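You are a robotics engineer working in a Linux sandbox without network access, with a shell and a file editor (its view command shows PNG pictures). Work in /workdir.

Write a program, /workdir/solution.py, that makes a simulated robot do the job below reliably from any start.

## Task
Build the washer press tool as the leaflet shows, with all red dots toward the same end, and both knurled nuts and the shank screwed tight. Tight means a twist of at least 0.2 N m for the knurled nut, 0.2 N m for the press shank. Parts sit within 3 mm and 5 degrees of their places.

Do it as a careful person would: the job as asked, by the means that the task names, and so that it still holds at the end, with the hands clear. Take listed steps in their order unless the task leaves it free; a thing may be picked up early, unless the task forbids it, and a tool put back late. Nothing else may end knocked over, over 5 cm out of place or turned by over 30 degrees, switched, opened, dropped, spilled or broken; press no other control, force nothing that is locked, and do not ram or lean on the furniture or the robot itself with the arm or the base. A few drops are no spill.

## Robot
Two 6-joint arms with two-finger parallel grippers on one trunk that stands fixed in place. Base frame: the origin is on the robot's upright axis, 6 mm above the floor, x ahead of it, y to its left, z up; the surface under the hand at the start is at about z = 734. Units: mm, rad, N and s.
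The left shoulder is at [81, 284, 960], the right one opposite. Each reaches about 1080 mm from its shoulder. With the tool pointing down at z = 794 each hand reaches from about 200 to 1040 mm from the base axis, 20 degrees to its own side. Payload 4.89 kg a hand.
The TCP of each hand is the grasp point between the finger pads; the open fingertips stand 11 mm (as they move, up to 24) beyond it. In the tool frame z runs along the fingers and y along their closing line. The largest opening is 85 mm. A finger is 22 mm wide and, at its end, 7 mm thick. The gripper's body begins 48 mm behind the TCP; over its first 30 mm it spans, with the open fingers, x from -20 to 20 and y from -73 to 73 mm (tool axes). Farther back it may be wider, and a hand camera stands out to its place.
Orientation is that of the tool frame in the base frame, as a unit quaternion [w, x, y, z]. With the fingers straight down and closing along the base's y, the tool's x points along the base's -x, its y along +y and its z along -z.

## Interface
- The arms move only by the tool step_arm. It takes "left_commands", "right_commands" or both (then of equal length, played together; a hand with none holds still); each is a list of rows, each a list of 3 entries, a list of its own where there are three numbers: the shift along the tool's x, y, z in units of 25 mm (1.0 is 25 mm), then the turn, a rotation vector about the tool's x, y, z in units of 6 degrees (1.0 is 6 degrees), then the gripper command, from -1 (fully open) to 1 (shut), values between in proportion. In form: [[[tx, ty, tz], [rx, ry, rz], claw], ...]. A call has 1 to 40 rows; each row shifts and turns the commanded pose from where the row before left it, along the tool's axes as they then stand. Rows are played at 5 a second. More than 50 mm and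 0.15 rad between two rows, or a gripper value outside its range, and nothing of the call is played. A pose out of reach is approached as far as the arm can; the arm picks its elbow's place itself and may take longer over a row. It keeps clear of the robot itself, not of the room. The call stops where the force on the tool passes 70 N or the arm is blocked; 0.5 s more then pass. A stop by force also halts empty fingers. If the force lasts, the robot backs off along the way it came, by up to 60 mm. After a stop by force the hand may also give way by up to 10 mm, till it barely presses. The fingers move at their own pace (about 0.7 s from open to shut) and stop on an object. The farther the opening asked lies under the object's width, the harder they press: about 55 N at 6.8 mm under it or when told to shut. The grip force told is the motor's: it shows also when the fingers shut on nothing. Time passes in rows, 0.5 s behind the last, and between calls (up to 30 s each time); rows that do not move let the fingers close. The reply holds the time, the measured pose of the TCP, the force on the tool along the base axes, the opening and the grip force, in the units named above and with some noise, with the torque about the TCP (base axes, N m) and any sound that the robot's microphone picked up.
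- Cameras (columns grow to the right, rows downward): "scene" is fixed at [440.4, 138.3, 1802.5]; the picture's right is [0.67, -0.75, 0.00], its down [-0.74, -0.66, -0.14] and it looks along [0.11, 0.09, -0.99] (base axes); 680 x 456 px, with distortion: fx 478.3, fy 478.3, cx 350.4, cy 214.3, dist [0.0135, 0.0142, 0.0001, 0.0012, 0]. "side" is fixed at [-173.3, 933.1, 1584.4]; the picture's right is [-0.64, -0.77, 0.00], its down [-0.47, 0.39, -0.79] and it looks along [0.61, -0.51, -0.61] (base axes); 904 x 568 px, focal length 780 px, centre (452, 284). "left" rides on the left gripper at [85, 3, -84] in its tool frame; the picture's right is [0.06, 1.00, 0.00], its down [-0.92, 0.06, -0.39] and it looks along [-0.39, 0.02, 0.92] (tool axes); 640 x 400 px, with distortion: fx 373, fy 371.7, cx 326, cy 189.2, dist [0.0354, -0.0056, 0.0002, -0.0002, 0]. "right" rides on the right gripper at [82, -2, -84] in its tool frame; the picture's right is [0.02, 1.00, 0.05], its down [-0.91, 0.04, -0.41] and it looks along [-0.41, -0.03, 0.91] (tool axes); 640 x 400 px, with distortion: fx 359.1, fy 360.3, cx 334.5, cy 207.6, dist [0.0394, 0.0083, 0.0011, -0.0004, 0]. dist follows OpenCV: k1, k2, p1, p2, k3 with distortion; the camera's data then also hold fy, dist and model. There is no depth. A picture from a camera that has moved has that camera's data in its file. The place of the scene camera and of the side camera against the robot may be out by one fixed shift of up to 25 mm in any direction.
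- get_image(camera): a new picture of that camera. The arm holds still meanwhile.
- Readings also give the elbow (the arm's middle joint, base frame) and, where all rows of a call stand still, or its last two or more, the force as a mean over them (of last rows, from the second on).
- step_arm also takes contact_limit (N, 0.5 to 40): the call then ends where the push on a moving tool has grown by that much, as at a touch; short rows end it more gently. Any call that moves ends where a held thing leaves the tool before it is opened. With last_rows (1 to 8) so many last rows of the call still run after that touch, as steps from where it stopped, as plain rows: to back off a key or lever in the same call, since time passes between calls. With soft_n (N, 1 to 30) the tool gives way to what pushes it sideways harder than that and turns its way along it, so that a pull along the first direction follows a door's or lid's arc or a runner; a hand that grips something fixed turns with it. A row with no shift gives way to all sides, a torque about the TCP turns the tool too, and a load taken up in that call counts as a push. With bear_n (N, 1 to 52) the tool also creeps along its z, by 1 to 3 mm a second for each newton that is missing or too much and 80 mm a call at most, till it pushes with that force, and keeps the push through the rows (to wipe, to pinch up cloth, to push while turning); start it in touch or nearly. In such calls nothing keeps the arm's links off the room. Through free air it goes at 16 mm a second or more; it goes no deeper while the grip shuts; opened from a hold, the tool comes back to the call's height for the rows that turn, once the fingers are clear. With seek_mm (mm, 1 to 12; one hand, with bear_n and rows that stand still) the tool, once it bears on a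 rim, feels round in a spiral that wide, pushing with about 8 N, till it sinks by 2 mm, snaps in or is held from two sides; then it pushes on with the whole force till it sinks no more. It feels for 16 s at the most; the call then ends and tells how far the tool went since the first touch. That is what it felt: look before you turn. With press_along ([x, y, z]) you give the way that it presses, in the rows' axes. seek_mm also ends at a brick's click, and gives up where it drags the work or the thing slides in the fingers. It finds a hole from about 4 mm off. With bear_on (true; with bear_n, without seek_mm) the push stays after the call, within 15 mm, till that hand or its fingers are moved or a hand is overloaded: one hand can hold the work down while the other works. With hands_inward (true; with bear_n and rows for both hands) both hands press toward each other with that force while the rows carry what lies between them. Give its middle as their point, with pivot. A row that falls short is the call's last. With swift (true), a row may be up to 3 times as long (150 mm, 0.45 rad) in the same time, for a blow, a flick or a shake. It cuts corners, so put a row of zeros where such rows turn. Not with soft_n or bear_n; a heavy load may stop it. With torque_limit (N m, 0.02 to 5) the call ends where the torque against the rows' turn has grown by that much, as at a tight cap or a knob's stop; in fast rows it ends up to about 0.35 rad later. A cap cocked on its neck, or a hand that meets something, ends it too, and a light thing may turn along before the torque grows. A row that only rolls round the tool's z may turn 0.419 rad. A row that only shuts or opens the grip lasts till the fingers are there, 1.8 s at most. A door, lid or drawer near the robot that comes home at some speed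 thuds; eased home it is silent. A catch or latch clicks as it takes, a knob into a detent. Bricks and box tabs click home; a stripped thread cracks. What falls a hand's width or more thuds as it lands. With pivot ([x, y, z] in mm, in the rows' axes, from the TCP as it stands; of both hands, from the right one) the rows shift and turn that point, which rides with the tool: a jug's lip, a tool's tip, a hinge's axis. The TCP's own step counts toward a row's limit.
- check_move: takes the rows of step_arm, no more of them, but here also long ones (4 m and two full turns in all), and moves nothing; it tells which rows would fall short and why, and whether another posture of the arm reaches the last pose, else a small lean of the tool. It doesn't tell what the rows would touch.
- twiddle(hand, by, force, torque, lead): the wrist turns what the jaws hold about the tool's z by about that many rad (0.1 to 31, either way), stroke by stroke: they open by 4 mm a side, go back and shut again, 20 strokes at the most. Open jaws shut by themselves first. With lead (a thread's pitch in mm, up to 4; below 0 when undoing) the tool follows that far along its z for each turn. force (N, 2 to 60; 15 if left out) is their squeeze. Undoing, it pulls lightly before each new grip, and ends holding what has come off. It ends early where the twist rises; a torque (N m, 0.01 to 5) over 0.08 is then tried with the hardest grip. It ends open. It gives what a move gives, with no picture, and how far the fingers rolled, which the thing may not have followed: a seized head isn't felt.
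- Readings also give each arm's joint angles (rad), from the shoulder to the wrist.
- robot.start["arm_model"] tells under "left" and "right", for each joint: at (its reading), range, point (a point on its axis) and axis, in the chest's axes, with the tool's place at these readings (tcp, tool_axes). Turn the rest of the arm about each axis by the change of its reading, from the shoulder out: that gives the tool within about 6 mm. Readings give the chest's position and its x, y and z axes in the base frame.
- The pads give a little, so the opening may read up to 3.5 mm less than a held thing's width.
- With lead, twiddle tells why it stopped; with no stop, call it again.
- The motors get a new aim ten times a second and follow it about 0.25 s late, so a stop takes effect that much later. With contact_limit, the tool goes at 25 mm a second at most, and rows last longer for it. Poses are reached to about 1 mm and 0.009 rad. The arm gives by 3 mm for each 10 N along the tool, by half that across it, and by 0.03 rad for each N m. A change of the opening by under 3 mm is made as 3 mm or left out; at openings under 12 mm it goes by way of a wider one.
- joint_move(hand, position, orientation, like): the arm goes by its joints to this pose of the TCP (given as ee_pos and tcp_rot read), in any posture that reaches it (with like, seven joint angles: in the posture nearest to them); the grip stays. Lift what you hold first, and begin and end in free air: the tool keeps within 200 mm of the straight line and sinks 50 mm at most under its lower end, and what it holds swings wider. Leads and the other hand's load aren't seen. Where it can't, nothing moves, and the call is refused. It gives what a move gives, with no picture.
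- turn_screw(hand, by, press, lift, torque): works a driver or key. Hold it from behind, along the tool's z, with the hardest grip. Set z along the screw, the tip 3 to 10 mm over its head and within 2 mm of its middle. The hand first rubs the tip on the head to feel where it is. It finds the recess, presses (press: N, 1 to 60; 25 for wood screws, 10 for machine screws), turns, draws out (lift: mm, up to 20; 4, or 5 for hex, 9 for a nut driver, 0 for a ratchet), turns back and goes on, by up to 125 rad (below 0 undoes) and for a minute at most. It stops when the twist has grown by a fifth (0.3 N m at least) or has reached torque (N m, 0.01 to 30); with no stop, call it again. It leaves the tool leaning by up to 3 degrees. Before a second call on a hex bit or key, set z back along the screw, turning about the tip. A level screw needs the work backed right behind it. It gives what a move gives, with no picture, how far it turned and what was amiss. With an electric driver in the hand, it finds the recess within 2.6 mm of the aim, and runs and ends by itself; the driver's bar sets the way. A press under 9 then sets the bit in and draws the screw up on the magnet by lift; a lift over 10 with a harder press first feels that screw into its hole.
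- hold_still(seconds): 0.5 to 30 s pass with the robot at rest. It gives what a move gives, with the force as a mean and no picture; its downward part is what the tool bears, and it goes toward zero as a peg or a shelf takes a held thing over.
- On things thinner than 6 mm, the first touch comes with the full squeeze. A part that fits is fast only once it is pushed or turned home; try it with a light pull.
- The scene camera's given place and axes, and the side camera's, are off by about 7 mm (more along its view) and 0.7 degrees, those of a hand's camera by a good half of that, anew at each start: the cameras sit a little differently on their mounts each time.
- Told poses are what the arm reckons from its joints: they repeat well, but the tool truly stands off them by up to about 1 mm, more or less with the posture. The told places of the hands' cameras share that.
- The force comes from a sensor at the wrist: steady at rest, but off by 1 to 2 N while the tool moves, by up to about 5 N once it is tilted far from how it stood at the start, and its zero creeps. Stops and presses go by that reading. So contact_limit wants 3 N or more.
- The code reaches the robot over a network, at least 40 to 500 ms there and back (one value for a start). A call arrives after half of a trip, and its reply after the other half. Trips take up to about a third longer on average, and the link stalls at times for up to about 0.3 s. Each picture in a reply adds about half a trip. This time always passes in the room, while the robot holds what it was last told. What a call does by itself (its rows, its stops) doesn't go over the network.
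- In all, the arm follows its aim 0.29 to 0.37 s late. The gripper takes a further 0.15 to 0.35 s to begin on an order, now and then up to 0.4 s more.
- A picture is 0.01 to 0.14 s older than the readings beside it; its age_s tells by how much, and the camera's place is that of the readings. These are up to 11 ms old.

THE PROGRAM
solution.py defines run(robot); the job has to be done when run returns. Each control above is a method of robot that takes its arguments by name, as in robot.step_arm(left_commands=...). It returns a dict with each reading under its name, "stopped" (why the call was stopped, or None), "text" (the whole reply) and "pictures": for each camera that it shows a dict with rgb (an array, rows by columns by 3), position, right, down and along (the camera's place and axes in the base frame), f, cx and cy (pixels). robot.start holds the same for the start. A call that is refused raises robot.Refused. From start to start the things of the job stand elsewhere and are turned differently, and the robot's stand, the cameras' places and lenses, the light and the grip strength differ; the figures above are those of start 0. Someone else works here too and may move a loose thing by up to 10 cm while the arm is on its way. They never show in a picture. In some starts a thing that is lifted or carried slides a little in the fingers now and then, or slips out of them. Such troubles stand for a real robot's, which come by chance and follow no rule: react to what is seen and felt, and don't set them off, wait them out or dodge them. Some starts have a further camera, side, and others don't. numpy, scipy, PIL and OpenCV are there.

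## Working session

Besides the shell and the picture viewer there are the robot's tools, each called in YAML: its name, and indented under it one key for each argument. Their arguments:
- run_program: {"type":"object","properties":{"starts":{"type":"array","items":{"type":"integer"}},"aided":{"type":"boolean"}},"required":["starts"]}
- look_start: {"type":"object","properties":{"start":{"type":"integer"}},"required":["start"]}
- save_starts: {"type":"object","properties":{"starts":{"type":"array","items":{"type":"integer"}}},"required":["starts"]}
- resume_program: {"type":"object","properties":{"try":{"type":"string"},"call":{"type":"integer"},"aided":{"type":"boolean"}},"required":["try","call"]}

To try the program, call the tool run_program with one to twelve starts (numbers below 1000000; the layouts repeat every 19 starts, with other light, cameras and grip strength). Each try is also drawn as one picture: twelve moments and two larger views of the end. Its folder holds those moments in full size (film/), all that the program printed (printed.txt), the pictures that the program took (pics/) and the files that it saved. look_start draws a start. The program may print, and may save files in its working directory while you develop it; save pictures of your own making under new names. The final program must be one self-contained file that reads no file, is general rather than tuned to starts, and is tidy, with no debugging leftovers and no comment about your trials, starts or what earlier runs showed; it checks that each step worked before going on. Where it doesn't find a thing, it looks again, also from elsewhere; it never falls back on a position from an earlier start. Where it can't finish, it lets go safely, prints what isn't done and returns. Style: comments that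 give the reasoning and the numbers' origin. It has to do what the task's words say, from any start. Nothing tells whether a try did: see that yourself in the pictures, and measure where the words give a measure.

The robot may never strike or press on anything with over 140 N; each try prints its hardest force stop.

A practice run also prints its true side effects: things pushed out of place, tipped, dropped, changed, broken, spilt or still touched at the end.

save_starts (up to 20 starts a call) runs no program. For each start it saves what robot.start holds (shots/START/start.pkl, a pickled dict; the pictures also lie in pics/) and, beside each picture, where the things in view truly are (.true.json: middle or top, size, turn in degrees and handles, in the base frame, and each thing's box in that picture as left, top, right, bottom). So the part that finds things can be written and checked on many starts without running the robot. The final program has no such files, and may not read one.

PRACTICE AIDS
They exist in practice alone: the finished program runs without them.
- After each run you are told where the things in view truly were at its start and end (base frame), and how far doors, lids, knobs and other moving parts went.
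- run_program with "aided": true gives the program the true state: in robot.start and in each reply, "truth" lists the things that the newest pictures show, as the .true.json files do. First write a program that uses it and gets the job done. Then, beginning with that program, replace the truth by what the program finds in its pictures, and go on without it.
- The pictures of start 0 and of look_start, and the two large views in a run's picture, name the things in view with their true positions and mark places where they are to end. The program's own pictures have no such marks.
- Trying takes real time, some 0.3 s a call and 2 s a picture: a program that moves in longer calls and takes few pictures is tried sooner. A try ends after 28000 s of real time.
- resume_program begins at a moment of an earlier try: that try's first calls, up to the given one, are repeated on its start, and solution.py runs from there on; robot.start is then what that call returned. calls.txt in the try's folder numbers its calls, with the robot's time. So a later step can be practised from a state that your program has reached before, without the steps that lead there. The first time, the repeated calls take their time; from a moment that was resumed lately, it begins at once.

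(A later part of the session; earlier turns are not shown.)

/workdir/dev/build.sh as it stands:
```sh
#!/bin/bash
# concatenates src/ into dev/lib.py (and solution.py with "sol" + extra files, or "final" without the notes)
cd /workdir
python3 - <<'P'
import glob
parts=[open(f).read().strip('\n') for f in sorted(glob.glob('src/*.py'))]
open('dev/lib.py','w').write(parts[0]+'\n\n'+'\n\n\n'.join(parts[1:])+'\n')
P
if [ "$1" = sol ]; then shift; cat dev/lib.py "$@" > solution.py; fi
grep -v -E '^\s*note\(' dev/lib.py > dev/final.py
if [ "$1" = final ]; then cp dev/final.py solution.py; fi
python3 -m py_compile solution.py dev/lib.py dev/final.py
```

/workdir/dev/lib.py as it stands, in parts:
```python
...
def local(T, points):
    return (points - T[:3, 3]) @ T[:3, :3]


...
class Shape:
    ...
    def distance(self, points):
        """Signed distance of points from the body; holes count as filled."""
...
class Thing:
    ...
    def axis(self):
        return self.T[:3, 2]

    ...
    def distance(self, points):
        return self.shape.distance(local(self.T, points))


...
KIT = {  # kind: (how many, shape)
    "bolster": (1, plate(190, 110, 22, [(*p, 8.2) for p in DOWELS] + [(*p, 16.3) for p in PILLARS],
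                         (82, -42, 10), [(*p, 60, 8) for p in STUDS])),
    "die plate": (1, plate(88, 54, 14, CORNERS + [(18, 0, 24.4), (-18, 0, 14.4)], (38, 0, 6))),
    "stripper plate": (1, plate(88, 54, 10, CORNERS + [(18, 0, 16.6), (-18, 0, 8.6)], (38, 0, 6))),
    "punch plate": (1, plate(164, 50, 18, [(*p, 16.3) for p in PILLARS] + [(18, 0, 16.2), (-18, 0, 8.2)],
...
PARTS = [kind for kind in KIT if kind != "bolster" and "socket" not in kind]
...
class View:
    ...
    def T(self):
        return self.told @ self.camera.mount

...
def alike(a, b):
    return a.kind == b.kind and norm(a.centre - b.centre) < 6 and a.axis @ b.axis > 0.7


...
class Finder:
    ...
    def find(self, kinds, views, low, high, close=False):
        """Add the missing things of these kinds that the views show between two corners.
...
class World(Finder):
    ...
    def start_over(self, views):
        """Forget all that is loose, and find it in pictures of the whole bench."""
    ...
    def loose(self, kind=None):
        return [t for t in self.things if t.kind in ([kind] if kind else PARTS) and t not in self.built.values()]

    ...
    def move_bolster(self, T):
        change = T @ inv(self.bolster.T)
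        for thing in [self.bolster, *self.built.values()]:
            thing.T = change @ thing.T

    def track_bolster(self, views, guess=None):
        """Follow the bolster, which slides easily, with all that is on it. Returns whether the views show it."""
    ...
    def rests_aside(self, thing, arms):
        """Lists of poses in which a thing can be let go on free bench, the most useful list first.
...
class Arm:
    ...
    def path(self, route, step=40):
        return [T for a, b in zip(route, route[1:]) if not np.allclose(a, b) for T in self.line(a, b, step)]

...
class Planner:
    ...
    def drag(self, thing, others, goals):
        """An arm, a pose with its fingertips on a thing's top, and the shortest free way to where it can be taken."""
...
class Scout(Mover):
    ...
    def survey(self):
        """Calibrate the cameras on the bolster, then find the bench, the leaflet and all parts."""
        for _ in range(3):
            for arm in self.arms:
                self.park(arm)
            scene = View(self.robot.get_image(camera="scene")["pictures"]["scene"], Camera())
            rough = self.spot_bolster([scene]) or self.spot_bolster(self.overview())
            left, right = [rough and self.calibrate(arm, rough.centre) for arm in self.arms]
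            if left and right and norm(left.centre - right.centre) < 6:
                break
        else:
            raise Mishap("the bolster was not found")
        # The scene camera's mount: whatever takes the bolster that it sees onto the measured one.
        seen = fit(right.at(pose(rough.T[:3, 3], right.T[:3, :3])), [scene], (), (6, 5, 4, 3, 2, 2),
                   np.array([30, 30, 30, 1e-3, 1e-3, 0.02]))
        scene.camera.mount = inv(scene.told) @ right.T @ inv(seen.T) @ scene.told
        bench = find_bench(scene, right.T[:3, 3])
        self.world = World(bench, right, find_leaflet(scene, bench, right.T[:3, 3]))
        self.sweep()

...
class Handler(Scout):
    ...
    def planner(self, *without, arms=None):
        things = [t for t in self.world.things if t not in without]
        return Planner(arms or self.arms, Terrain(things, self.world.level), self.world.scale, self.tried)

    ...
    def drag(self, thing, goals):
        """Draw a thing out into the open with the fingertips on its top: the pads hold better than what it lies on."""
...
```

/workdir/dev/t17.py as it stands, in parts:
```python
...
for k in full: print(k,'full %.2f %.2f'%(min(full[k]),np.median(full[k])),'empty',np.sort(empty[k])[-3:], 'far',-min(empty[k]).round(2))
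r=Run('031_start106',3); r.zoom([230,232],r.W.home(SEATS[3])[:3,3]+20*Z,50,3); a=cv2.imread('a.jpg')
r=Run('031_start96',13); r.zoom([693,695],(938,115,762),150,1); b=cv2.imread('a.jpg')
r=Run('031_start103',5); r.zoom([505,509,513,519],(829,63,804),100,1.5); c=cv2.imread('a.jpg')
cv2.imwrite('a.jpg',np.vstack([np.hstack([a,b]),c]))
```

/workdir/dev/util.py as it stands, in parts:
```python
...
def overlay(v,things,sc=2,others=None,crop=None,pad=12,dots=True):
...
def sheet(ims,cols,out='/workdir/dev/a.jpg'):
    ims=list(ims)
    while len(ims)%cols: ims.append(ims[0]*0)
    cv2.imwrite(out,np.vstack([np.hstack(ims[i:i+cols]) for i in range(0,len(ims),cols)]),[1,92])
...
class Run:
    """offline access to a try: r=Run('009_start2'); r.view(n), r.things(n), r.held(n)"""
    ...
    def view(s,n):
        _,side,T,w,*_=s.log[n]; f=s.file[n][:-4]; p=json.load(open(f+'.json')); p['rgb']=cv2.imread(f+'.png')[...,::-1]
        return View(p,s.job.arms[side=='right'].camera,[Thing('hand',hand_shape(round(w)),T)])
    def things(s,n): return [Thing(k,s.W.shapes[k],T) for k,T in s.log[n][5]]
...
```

```bash
cd /workdir && cat src/30_view.py src/20_parts.py && grep -n -A8 "def is_wood" src/*.py
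```

```text
# ---------------------------------------------------------------------------
# Pictures, and fitting shapes to their edges
# ---------------------------------------------------------------------------

def sample(image, uv):
    """Bilinear values of an image at an array of (column, row) places; zero outside."""
    grid = uv.reshape(-1, uv.shape[-2], 2).astype(np.float32)
    return cv2.remap(image, grid, None, cv2.INTER_LINEAR).reshape(uv.shape[:-1] + image.shape[2:])


def log_colour(rgb):
    """Brightness, red over green and blue over green as logarithms.

    Exposure and colour cast then only add constants, which drop out of every difference.
    The offset keeps the grain of dark places small.
    """
    r, g, b = cv2.split(np.log(rgb + np.float32(16)))
    return cv2.merge([(r + g + b) / 3, r - g, b - g])


class Camera:
    """What all pictures of one camera share: the error of its told pose, and how it shows the mat."""

    def __init__(self):
        self.mount, self.mat = np.eye(4), np.zeros(3, np.float32)

    def learn_mat(self, views):
        pixels = np.vstack([log_colour(cv2.blur(v.rgb, (9, 9))[::6, ::6]).reshape(-1, 3) for v in views])
        self.mat = np.median(pixels[np.argsort(pixels @ NOT_GREEN)[:len(pixels) // 3]], axis=0)
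        for _ in range(3):
            self.mat = np.median(pixels[is_mat(pixels - self.mat)], axis=0)


# Tests on log colours less the mat's. Each limit lies halfway between the mat and the nearest other
# surface: along NOT_GREEN the floor, wood and paper lie 0.24 or more off the mat, the bolster is
# 0.3 bluer, wood has 0.33 more red over blue, and paper is 0.4 brighter.
NOT_GREEN = np.float32([0, 2, 1])


def is_mat(c):
    return (c @ NOT_GREEN < 0.15) & (c[..., 1] < 0.12) & ~is_blue(c) & ~is_wood(c)


def is_blue(c):
    return c[..., 2] - c[..., 1] > 0.17


def is_wood(c):
    return c[..., 1] - c[..., 2] > 0.2


def is_paper(c):
    return (c[..., 0] > 0.2) & ~is_mat(c) & ~is_blue(c) & ~is_wood(c)


def is_red(c):
    """The dots are 0.6 or more redder than the mat; wood, brass and the springs lose blue as well."""
    return c[..., 1] + 0.7 * c[..., 2] > 0.45


class View:
    """One picture, with the hands that may stand in it."""

    def __init__(self, picture, camera, hands=()):
        self.rgb = np.asarray(picture["rgb"], np.uint8)
        axes = np.array([picture[k] for k in ("right", "down", "along")]).T
        self.told = pose(picture["position"], rot(rotvec(axes)))
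        self.camera, self.hands = camera, list(hands)
        self.focal = np.array([picture["f"], picture.get("fy", picture["f"])])
        self.principal = np.array([picture["cx"], picture["cy"]]) - 0.5
        self.dist = np.array(picture.get("dist", np.zeros(5)), float)
        self.size = np.array(self.rgb.shape[1::-1])

    @property
    def T(self):
        return self.told @ self.camera.mount

    @property
    def eye(self):
        return self.T[:3, 3]

    def project(self, points):
        p = local(self.T, points)
        depth = np.maximum(p[..., 2], 1e-3)
        # Clipping keeps the lens polynomial from folding far points back into the picture.
        x, y = np.clip(p[..., 0] / depth, -1.5, 1.5), np.clip(p[..., 1] / depth, -1.1, 1.1)
        k1, k2, p1, p2, k3 = self.dist
        r2 = x * x + y * y
        gain = 1 + r2 * (k1 + r2 * (k2 + r2 * k3)) + 2 * (p1 * y + p2 * x)
        return np.stack([x * gain + p2 * r2, y * gain + p1 * r2], -1) * self.focal + self.principal

    def rays(self, uv):
        flat = ((np.asarray(uv, float) - self.principal) / self.focal).reshape(-1, 1, 2)
        flat = cv2.undistortPoints(flat, np.eye(3), self.dist)[:, 0]
        return unit(np.c_[flat, np.ones(len(flat))]) @ self.T[:3, :3].T

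    def inside(self, uv, border=3):
        return ((uv > border) & (uv < self.size - 1 - border)).all(-1)

    @cached_property
    def smooth(self):
        return cv2.GaussianBlur(self.rgb.astype(np.float32), (0, 0), 0.6)

    @property
    def colour(self):
        return log_colour(self.smooth) - self.camera.mat

    def laid_on(self, grid):
        """The colours at a grid of points, and which of the points are in sight."""
        uv, coarse = self.project(grid), grid[::6, ::6]
        covered = self.hidden(coarse.reshape(-1, 3), self.hands, 3).reshape(coarse.shape[:2])
        return sample(self.colour, uv), self.inside(uv, 5) & (cv2.resize(np.uint8(covered), grid.shape[1::-1]) == 0)

    def hidden(self, points, things, grow=1.0):
        """Which points lie behind any of these things."""
        eye, middle = self.eye, points.mean(0)
        spread, way = norm(points - middle, axis=1).max(), middle - eye
        out = np.zeros(len(points), bool)
        for other in things:
            offset = other.centre - eye
            miss = norm(offset - way * np.clip(offset @ way / (way @ way), 0, 1))
            if miss < spread + other.shape.radius + grow:
                out |= other.shape.hides(local(other.T, eye), local(other.T, points), grow)
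        return out

    def outline(self, thing, others=()):
        """The visible contour: its points, their pixels, the normals there and their weights."""
        points, ways = thing.contour(self.eye)
        uv = self.project(points)
        seen = self.inside(uv)
        if seen.any():
            # The rays end 2 mm early, or else a face that is flush with its surroundings might count as hidden.
            seen &= ~self.hidden(points + 2 * unit(self.eye - points), [t for t in others if t is not thing], 0.0)
            seen &= ~self.hidden(points, self.hands, 1.0)
        points, ways, uv = points[seen], ways[seen], uv[seen]
        along = unit(self.project(points + 0.1 * ways) - uv)
        # An edge that runs along the line of sight covers few pixels and counts for little.
        weight = norm(np.cross(ways, unit(points - self.eye)), axis=1)
        return points, uv, along[:, ::-1] * (1, -1), weight

    def nearest_edges(self, uv, normals, reach):
        """For each place, how far along its normal the likeliest edge lies, and how clear it is (0..1)."""
        step = max(0.5, reach / 16)
        offsets = np.arange(-reach - 3 * step, reach + 3.5 * step, step)
        line = uv[:, None] + offsets[:, None] * normals[:, None]
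        along = (normals[:, ::-1] * (1, -1))[:, None]
        profile = sum(sample(self.smooth, line + k * along) for k in (-1, 0, 1)) / 3 + 16
        # One divisor for a whole profile: a logarithm would pull each edge toward its dark side.
        profile = (profile / profile.mean(1, keepdims=True)) @ CONTRASTS
        strength = norm(profile[:, 2:] - profile[:, :-2], axis=2) / (2 * step)
        a, b, c = strength[:, :-2], strength[:, 1:-1], strength[:, 2:]
        offsets = offsets[2:-2]
        peaks = (b >= a) & (b > c) & self.inside(line[:, 2:-2], 2 + 2 * step)
        best = (peaks * b ** 0.7 * np.exp(-(offsets / reach) ** 2)).argmax(1)
        a, b, c, found = (v[np.arange(len(uv)), best] for v in (a, b, c, peaks))
        fine = np.clip(0.5 * (c - a) / np.maximum(2 * b - a - c, 1e-6), -1, 1)
        return offsets[best] + step * fine, found * b ** 2 / (b ** 2 + FAINT_EDGE ** 2)


# Brightness and two hue differences. Shadows change brightness alone, so hue counts for more.
CONTRASTS = np.float32([[1 / 3, 1 / 3, 1 / 3], [1.5, -1.5, 0], [0, -1.2, 1.2]]).T
FAINT_EDGE = 0.05  # log contrast per pixel that is about twice the grain of the pictures


def edge_equations(view, thing, others, reach):
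    """Contour points, the pixels that each moves per mm of shift, the pixels it is off, and weights."""
    points, uv, normals, weight = view.outline(thing, others)
    if not len(points):
        return points, points, np.zeros(0), np.zeros(0)
    off, clear = view.nearest_edges(uv, normals, reach)
    moved = view.project(points + 0.1 * np.eye(3)[:, None])
    return points, ((moved - uv) * normals).sum(2).T / 0.1, off, weight * clear


def robust_step(rows, off, weight, reach, sigma, drift):
    """Least squares that discounts stray edges; sigma holds the summed steps (drift) near zero."""
    step = np.zeros(rows.shape[1])
    for width in (reach, reach / 2, reach / 3, reach / 4):
        w = weight / (1 + ((off - rows @ step) / max(width, 0.6)) ** 2) ** 2
        step = np.linalg.solve((rows.T * w) @ rows + np.diag(sigma ** -2.0),
                               (rows.T * w) @ off - drift * sigma ** -2.0)
    return step


def best_views(views, point, count=6):
    seeing = [v for v in views if v.inside(v.project(point), 8)]
    return sorted(seeing, key=lambda v: norm(v.eye - point))[:count]


# How far a fit may shift (mm) and turn (rad) a thing, along and about the axes of its frame.
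RESTING = np.array([20, 20, 0.5, 1e-3, 1e-3, 0.3])
UPRIGHT = np.array([20, 20, 5, 1e-4, 1e-4, 0.3])
LOOSE = np.array([20, 20, 20, 0.3, 0.3, 0.3])
CLOSE = (6, 4, 3, 2, 1.5)  # pixels to search for edges in a close picture, round by round; 6 are about 3 mm


def fit(thing, views, others=(), reaches=(4, 3, 2, 1.5), sigma=RESTING, frame=None):
    """The thing, moved to where its contour best lies on the edges in the views."""
    others = [t for t in others if t is not thing]
    frame = pose(thing.centre) if frame is None else frame
    origin, axes, drift = frame[:3, 3], frame[:3, :3], np.zeros(6)
    for reach in reaches if views else ():
        parts = [edge_equations(view, thing, others, reach) for view in views]
        points, slope, off, weight = map(np.concatenate, zip(*parts))
        rows = np.c_[slope @ axes, np.cross(points - origin, slope) @ axes]
        step = robust_step(rows, off, weight / max(1, reach / 2) ** 2, reach, sigma, drift)
        drift += step
        thing = thing.at(shifted(turned(thing.T, axes @ step[3:], origin), axes @ step[:3]))
    return thing


def match(thing, views, others=(), ends=False):
    """The share of the thing's visible contour, or only of its ends, that lies on an edge to within about a pixel."""
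    hits, count = 0, 3 if ends else 15  # the start keeps a few lucky points from making a match
    for view in views:
        points, uv, normals, weight = view.outline(thing, others)
        if len(uv):
            if ends:
                weight *= (unit(view.project(points + thing.axis) - uv) * normals).sum(1) ** 2
            off, clear = view.nearest_edges(uv, normals, 2)
            hits, count = hits + weight @ (clear * np.exp(-(off / 1.2) ** 2)), count + weight.sum()
    return hits / count


def calibrate(bolster, views, reaches):
    """Fit the bolster's place and size together with the mount of the camera that took the views.

    The hand rolls and leans between the views, so an error of the mount moves the bolster's
    image differently in each and can be told from the bolster's place.
    """
    camera = views[0].camera
    # Bolster: shift, turn (it lies level), size. Mount: the stated 4 mm and 0.4 degrees.
    sigma = np.r_[50, 50, 50, 3e-4, 3e-4, 1, 0.1, 3, 3, 4, 0.005, 0.005, 0.005]
    drift = np.zeros(13)
    for reach in reaches:
        rows, offs, weights = [], [], []
        for view in views:
            points, slope, off, weight = edge_equations(view, bolster, (), reach)
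            arm, own = points - bolster.T[:3, 3], slope @ view.T[:3, :3]
            rows.append(np.c_[slope, np.cross(arm, slope), (arm * slope).sum(1),
                              -own, -np.cross(local(view.T, points), own)])
            offs.append(off)
            weights.append(weight)
        off, weight = np.concatenate(offs), np.concatenate(weights)
        step = robust_step(np.vstack(rows), off, weight / max(1, reach / 2) ** 2, reach, sigma, drift)
        drift += step
        bolster.T = shifted(turned(bolster.T, step[3:6], bolster.T[:3, 3]), step[:3])
        bolster.shape = bolster.shape.scaled(1 + step[6])
        camera.mount = camera.mount @ pose(step[7:10], rot(step[10:]))
    return (weight * (np.abs(off) < 1)).sum() / max(weight.sum(), 1)

# ---------------------------------------------------------------------------
# The kit, in its nominal sizes as measured in close-up pictures. All of it scales
# by one factor, which the bolster gives. A part's origin is the middle of its
# underside as it is built in, and its x points to the end with the red dot.
# ---------------------------------------------------------------------------

def plate(length, width, height, holes, dot=None, studs=()):
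    return Shape([(0, 0, 0, height, length, width)], [(x, y, height, top, d) for x, y, top, d in studs],
                 [(x, y, height, d) for x, y, d in holes], dot and (*dot[:2], height, dot[2]))


def spindle(*sections, bore=None, blind=False):
    """A round part from (length, diameter) sections, the lowest first."""
    tops = np.cumsum([length for length, _ in sections])
    mouths = [] if bore is None else [0] if blind else [0, tops[-1]]
    return Shape([], [(0, 0, top - length, top, d) for top, (length, d) in zip(tops, sections)],
                 [(0, 0, z, bore) for z in mouths])


STUDS, DOWELS, PILLARS = [(33, -20), (-33, 20)], [(33, 20), (-33, -20)], [(64, 0), (-64, 0)]
CORNERS = [(x, y, 8.5) for x, y in STUDS + DOWELS]
KIT = {  # kind: (how many, shape)
    "bolster": (1, plate(190, 110, 22, [(*p, 8.2) for p in DOWELS] + [(*p, 16.3) for p in PILLARS],
                         (82, -42, 10), [(*p, 60, 8) for p in STUDS])),
    "die plate": (1, plate(88, 54, 14, CORNERS + [(18, 0, 24.4), (-18, 0, 14.4)], (38, 0, 6))),
    "stripper plate": (1, plate(88, 54, 10, CORNERS + [(18, 0, 16.6), (-18, 0, 8.6)], (38, 0, 6))),
    "punch plate": (1, plate(164, 50, 18, [(*p, 16.3) for p in PILLARS] + [(18, 0, 16.2), (-18, 0, 8.2)],
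                             (46, -16, 6), [(0, 0, 42, 10)])),
    "backing plate": (1, plate(72, 40, 16, [(0, 0, 10.8)], (28, 0, 6))),
    "strip guide": (2, plate(88, 14, 8, [(33, 0, 8.8), (-33, 0, 8.8)])),
    "dowel": (2, spindle((46, 8))),
    "pillar": (2, spindle((110, 16))),
    "small ring": (1, spindle((14, 14), bore=8.4)),
    "large ring": (1, spindle((14, 24), bore=16.5)),
    "spring": (2, spindle((60, 30), bore=17)),
    "small punch": (1, spindle((55, 8), (7, 13))),
    "large punch": (1, spindle((55, 16), (7, 21))),
    "nut": (2, spindle((3.5, 19), (10, 22), bore=8.8)),
    "shank": (1, spindle((22, 25), (6, 20), (16, 25), bore=10.4, blind=True)),
    # Wooden sockets on the board of pins: not parts, but in the fingers' way and much like parts.
    "dowel socket": (2, spindle((14, 20), bore=9.2)),
    "pillar socket": (2, spindle((24.5, 28), bore=17.3)),
    "small socket": (1, spindle((21.6, 20), bore=9.2)),
    "large socket": (1, spindle((21.6, 28), bore=17.3)),
}
PARTS = [kind for kind in KIT if kind != "bolster" and "socket" not in kind]
RINGS = ("small ring", "large ring")
BOARD, RAIL = 12, 8  # thickness of the two boards, and of the rails that the thin plates lie on


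src/30_view.py:49:def is_wood(c):
src/30_view.py-50-    return c[..., 1] - c[..., 2] > 0.2
src/30_view.py-51-
src/30_view.py-52-
src/30_view.py-53-def is_paper(c):
src/30_view.py-54-    return (c[..., 0] > 0.2) & ~is_mat(c) & ~is_blue(c) & ~is_wood(c)
src/30_view.py-55-
src/30_view.py-56-
src/30_view.py-57-def is_red(c):
```

```bash
cd /workdir/dev && grep -B3 "SEATED large ring" ../runs/030_start103/log.txt; cat > t19.py <<'E'
from util import *
import lib,time
lib.note=lambda *a:0
for d in sorted(glob.glob('/workdir/runs/%s_*'%sys.argv[1])):
    name=os.path.basename(d); r=Run(name,'s'); W=r.W
    old=[t for t in W.things if t.kind in KIT and t.kind!='bolster']; t0=time.time()
    W.rails=[]
    W.start_over(r.survey())
    new=[t for t in W.things if t.kind in KIT and t.kind!='bolster']
    print(name,len(old),len(new),'lost',[t.kind for t in old if not any(alike(t,u) for u in new)],'gained',[t.kind for t in new if not any(alike(t,u) for u in old)],'%.0fs'%(time.time()-t0),flush=True)
E
ls ../runs/030_start103 | head -40 | tr '\n' ' '; (OMP_NUM_THREADS=1 timeout 560 python3 t19.py 030 > o1 2>&1 &  OMP_NUM_THREADS=1 timeout 560 python3 t19.py 023 > o2 2>&1; wait); cat o1 o2
```

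```text
267 535 end [ 0.1  -0.33  6.29] [-0.4  0.2  0.3]
274 550 bolster [0.13 0.16 0.31] -0.05 0.7
274 550 measure large ring [-0.9  -0.82  1.1 ] [0.61 0.61 0.34 0.34 0.27 0.35]
274 550 SEATED large ring [-0.9  -0.82  1.1 ] [ 0.01  0.   -0.02] 0.61
calls.txt film film.png log.txt pics printed.txt solution.py state_0.pkl state_1.pkl state_10.pkl state_11.pkl state_12.pkl state_13.pkl state_14.pkl state_15.pkl state_16.pkl state_17.pkl state_18.pkl state_2.pkl state_3.pkl state_4.pkl state_5.pkl state_6.pkl state_7.pkl state_8.pkl state_9.pkl state_end.pkl state_s.pkl views.pkl 030_start101 25 25 lost [] gained [] 66s
030_start103 25 25 lost [] gained [] 55s
030_start106 25 25 lost [] gained [] 59s
030_start107 25 25 lost [] gained [] 54s
030_start109 25 25 lost [] gained [] 53s
030_start110 25 25 lost [] gained [] 54s
030_start111 25 25 lost [] gained [] 60s
030_start112 25 25 lost [] gained [] 56s
030_start96 25 25 lost [] gained [] 55s
023_start76 25 25 lost [] gained [] 54s
023_start77 25 25 lost [] gained [] 63s
023_start78 25 25 lost [] gained [] 60s
023_start79 25 25 lost [] gained [] 61s
023_start81 25 25 lost [] gained [] 53s
023_start83 25 25 lost [] gained [] 110s
023_start85 25 25 lost [] gained [] 55s
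023_start86 25 25 lost [] gained [] 55s
```

```bash
cd /workdir; cd dev; cat y.py; cat x.py; cat wrap.py; for s in 98 103 106 107 110; do echo == $s; grep -E "MISHAP|DROP|FAIL|saved|GAVE|SKIP" ../runs/031_start$s/log.txt | cut -c1-130 | uniq -f2 | tail -14; done
```

```text
RESUME=None
CAP=3300; WALL=50
def script(job):
    rng=np.random.default_rng(int(abs(job.robot.start['left_ee_pos'][2]*1000+job.robot.start['pictures']['left']['f']*100)))
    job.survey(); save(job,'s'); todo={}
    travel=Mover.travel; insert=Job.insert
    def insert2(s,plan,seat): todo['now']=todo.pop(seat,None); return insert(s,plan,seat)
    def travel2(s,arm,goal):
        mode=todo.pop('now',None)
        if not mode: return travel(s,arm,goal)
        if mode=='near':
            goal=shifted(goal,unit((arm.T-goal)[:3,3]*(1,1,0))*rng.uniform(15,110))
            low=arm.load.at(goal@arm.load.T).outline[:,2].min(); goal=arm.within_reach(shifted(goal,max(0,s.world.top_near([goal[:3,3]],200)+20-low)*Z))
        travel(s,arm,goal); o=arm.opening; note('FORCED',mode,arm.load.kind,local(s.world.bolster.T,arm.held.centre))
        arm.grip(arm.width+5); arm.move(arm.within_reach(shifted(arm.aim,15*Z))); arm.grip(o); raise Mishap('forced: slipped out')
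    Job.insert=insert2; Mover.travel=travel2
    for n,seat in enumerate(SEATS):
        if seat.kind in LEADS: continue
        p=.55 if not job.world.shapes[seat.kind].round else .25
        if rng.random()<p: todo[seat]=rng.choice(['seat','near'])
        try: job.mount(seat); save(job,n)
        except Mishap as e:
            note('GAVE UP',e); print('gave up',e)
            if not job.world.shapes[seat.kind].round or seat.kind in('pillar','spring'): break
    job.withdraw()
RESUME=None
LAST=19; CAP=4500; WALL=190
def script(job):
    try:
        if not RESUME: job.survey(); save(job,'s')
        for n,seat in enumerate(SEATS[:LAST]):
            if seat not in job.world.built: job.mount(seat); save(job,n)
        note('DONE',job.faults); print('done',job.faults)
    except Mishap as e: note('GAVE UP',e); print('gave up',e)
    job.withdraw()


# ---- development wrapper (never part of the final program)
import sys as _sys, types as _types, pickle as _pickle, time as _time, traceback as _tb, os as _os
np.set_printoptions(precision=2, suppress=True, linewidth=250)
_T0 = _time.time()
_log = open('log.txt', 'w', buffering=1); _S = dict(n=0, t=0, job=None, views=[])
def note(*a): print('%d %.0f' % (_S['n'], _S['t']), *[round(float(x), 2) if isinstance(x, (float, np.floating)) else x for x in a], file=_log)
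class Proxy:
    def __init__(s, r): s.r = r; s.start = r.start; s.Refused = r.Refused
    def __reduce__(s): return (int, ())
    def __getattr__(s, name):
        def call(**k):
            _S['n'] += 1
            if _S['t'] > CAP or _time.time() - _T0 > 60 * WALL: raise RuntimeError('time cap')
            r = getattr(s.r, name)(**k); _S['t'] = r.get('time', _S['t'])
            if name != 'get_image' and (r.get('stopped') or name != 'step_arm' or 'seek_mm' in k) and 'changed by as much' not in (r.get('stopped') or ''):
                note('  #', name, {a: b for a, b in k.items() if 'commands' not in a}, '|', ' '.join(l for l in r['text'].split('\n') if not l.startswith(('left_', 'right_', 'chest', 'time', 'left joints', 'right joints'))).replace('the force on the tool changed by as much as was asked; the commanded pose now lies on the row\'s line, as far along as the tool got', 'CONTACT')[:420])
            return r
        return call
def _register():
    m = _types.ModuleType('lib'); m.__dict__.update({k: v for k, v in globals().items() if k != '__name__'}); _sys.modules['lib'] = m
    for c in (Shape, Thing, Camera, View, World, Arm, Job, Seat, Plan): c.__module__ = 'lib'
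_look = Arm.look
def _look2(s):
    v = _look(s); w = _S['job'].world
    _S['views'].append((_S['n'], s.side, s.T, s.width, s.load and (s.load.kind, s.held.T), [(t.kind, t.T) for t in w.things if t.kind in KIT] if w else [])); return v
Arm.look = _look2
def save(job, tag):
    _pickle.dump((job, _S['n']), open(f'state_{tag}.pkl', 'wb')); note('saved', tag, 'cpu', _time.process_time(), 'wall min', (_time.time() - _T0) / 60)
def run(robot):
    _register(); robot = Proxy(robot)
    if RESUME:
        job, _S['n'] = _pickle.load(open(RESUME, 'rb')); job.robot = robot
        for a in job.arms: a.robot = robot; a.parking = pose((330, 620 * a.sign, 1050), tool_axes(0.6 * a.sign))
        job.__dict__.setdefault('dropped', None)
        Shape.squat = property(lambda s: s.size[2] <= s.size[0], lambda s, v: None)
    else: job = Job(robot)
    _S['job'] = job
    try: script(job)
    except Exception: note(_tb.format_exc()); print(_tb.format_exc()[-400:])
    save(job, 'end'); _pickle.dump(_S['views'], open('views.pkl', 'wb'))
== 98
105 162 saved s cpu 76.57 wall min 6.92
123 229 MISHAP forced: slipped out
193 375 saved 0 cpu 84.41 wall min 9.89
283 591 saved 1 cpu 94.68 wall min 12.73
301 629 MISHAP forced: slipped out
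318 685 saved 2 cpu 122.59 wall min 14.71
349 748 saved 3 cpu 123.92 wall min 16.12
366 783 MISHAP forced: slipped out
416 894 saved 4 cpu 131.12 wall min 18.99
435 935 MISHAP forced: slipped out
480 1027 saved 5 cpu 137.96 wall min 21.35
480 1027 MISHAP the fingers can't get at the strip guide
613 1328 GAVE UP the fingers can't get at the strip guide
614 1340 saved end cpu 222.2 wall min 27.87
== 103
105 157 saved s cpu 69.68 wall min 5.94
171 335 saved 0 cpu 73.19 wall min 7.93
221 443 saved 1 cpu 74.29 wall min 9.32
249 495 saved 2 cpu 75.75 wall min 10.09
268 536 MISHAP forced: slipped out
403 844 saved 3 cpu 123.14 wall min 14.94
429 902 saved 4 cpu 124.73 wall min 15.68
445 936 MISHAP forced: slipped out
485 1020 saved 5 cpu 138.97 wall min 17.57
502 1054 MISHAP forced: slipped out
663 1438 MISHAP no strip guide is in sight
761 1655 GAVE UP no strip guide is in sight
762 1662 saved end cpu 414.14 wall min 32.52
== 106
138 248 saved 0 cpu 74.68 wall min 6.64
172 313 saved 1 cpu 75.8 wall min 7.43
199 366 saved 2 cpu 77.18 wall min 8.15
215 406 MISHAP forced: slipped out
232 440 saved 3 cpu 85.08 wall min 9.03
247 469 MISHAP forced: slipped out
265 506 MISHAP the fingers can't get at the small ring
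386 838 GAVE UP the fingers can't get at the small ring
414 904 MISHAP forced: slipped out
457 982 saved 5 cpu 258.94 wall min 19.12
472 1009 MISHAP forced: slipped out
485 1030 MISHAP the fingers can't get at the strip guide
605 1313 GAVE UP the fingers can't get at the strip guide
606 1328 saved end cpu 366.97 wall min 26.62
== 107
105 172 saved s cpu 70.94 wall min 6.8
123 241 MISHAP forced: slipped out
136 270 MISHAP the fingers can't get at the dowel
256 612 GAVE UP the fingers can't get at the dowel
268 645 MISHAP the fingers can't get at the dowel
400 1021 GAVE UP the fingers can't get at the dowel
423 1078 MISHAP the die plate did not come along
453 1135 MISHAP forced: slipped out
581 1452 MISHAP the die plate did not go into its seat
833 2035 saved end cpu 448.86 wall min 50.06
== 110
216 380 saved 1 cpu 68.08 wall min 9.16
228 398 MISHAP the left hand did not arrive: stopped in row 5 (left hand): the held thing left the tool; the commanded pose is now
266 466 saved 2 cpu 70.95 wall min 10.5
284 503 MISHAP forced: slipped out
315 560 saved 3 cpu 77.63 wall min 12.3
333 601 MISHAP forced: slipped out
371 668 saved 4 cpu 81.68 wall min 13.88
388 697 MISHAP forced: slipped out
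411 740 MISHAP the fingers met something beside the strip guide
496 885 saved 5 cpu 90.59 wall min 16.87
511 912 MISHAP forced: slipped out
524 933 MISHAP the fingers can't get at the strip guide
645 1253 GAVE UP the fingers can't get at the strip guide
646 1271 saved end cpu 239.32 wall min 25.84
```

```bash
cd /workdir/dev && cat > t20.py <<'E'
from util import *
import lib,time
lib.note=lambda *a:0
for name,n,kind in (('031_start98',480,'strip guide'),('031_start106',265,'small ring'),('031_start106',485,'strip guide'),('031_start107',136,'dowel'),('031_start110',524,'strip guide')):
    r=Run(name); W=r.W; job=r.job
    st={480:5,265:3,485:5,136:'s',524:5}[n]; r=Run(name,st); W=r.W; job=r.job
    m=min(k for k in r.log if k>n)
    W.things=[t for t in W.things if t.kind not in KIT or t in W.built.values() or t is W.bolster]+[t for t in r.things(m) if t.kind!='bolster' and not any(alike(t,b) for b in W.built.values())]
    W.move_bolster([t for t in r.things(m) if t.kind=='bolster'][0].T)
    V=[r.view(j) for j in [j for j in sorted(r.log) if j<=n][-6:]]
    if not any(W.bolster.distance(t.centre)<60 for t in W.loose(kind)): W.find([kind],V,W.bolster.centre-230,W.bolster.centre+230)
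    if not W.loose(kind): print(name,kind,'not found'); continue
    t=min(W.loose(kind),key=lambda t:W.bolster.distance(t.centre)); t0=time.time()
    *_,goals=W.rests_aside(t,job.arms); W.things.remove(t)
    arm,tool,way=job.planner().drag(t,W.things,goals)
    print(name,kind,local(W.bolster.T,t.centre),t.axis@W.bolster.T[:3,:3],'->',arm and arm.side,way is not None and way@W.bolster.T[:3,:3],'%.0fs'%(time.time()-t0),flush=True)
E
cat > t21.py <<'E'
from util import *
import lib,time
lib.note=lambda *a:print(*a)
r=Run('031_start103',5); W=r.W
ns=[j for j in sorted(r.log) if j>502][:6]; print(ns); V=[r.view(j) for j in ns]
for t in W.loose('strip guide'): W.things.remove(t)
W.track_bolster(V); t0=time.time()
W.find(PARTS,V,W.bolster.centre-230,W.bolster.centre+230); print(time.time()-t0,[(local(W.bolster.T,t.centre),t.axis) for t in W.loose('strip guide')])
for t in W.loose('strip guide'): sheet([overlay(v,[t],others=W.things,crop=300,pad=30) for v in V],3)
E
(OMP_NUM_THREADS=1 timeout 500 python3 t20.py > o1 2>&1 &  OMP_NUM_THREADS=1 timeout 500 python3 t21.py > o2 2>&1; wait); cat o1 o2
```

```text
031_start98 strip guide [-65.46 -63.46   3.6 ] [-0.  0.  1.] -> right [ -1.54 -29.96   0.  ] 2s
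031_start106 small ring [18.68 -6.62 44.69] [0. 0. 1.] -> right [-2.38 14.81 -0.  ] 0s
031_start106 strip guide [-35.09 -45.47  26.7 ] [ 0. -0.  1.] -> right [-15.    -0.02  -0.  ] 1s
031_start107 dowel [39.8  35.07 22.84] [-0.49 -0.87 -0.02] -> left [-26.17  14.66   0.  ] 11s
031_start110 strip guide [ -6.28 -40.57  27.07] [0.03 1.   0.05] -> left [-14.01  -5.36   0.  ] 0s
[505, 507, 509, 511, 513, 515]
bolster [-0.01  0.03  0.36] 0.014675997163449809 0.7183916305459782
found strip guide [829.1   63.11 804.36] [ 0.   -0.37  0.93] 0.3520541213024289
18.154123306274414 [(array([-19.85, -19.24,  57.68]), array([ 0.  , -0.37,  0.93]))]
```

```bash
cd /workdir && sed -i 's/CAP=3300; WALL=50/CAP=3300; WALL=55/' dev/y.py && dev/build.sh sol dev/wrap.py dev/y.py && cp -r src /tmp/src_ctx9a
```

```text
(no output)
```

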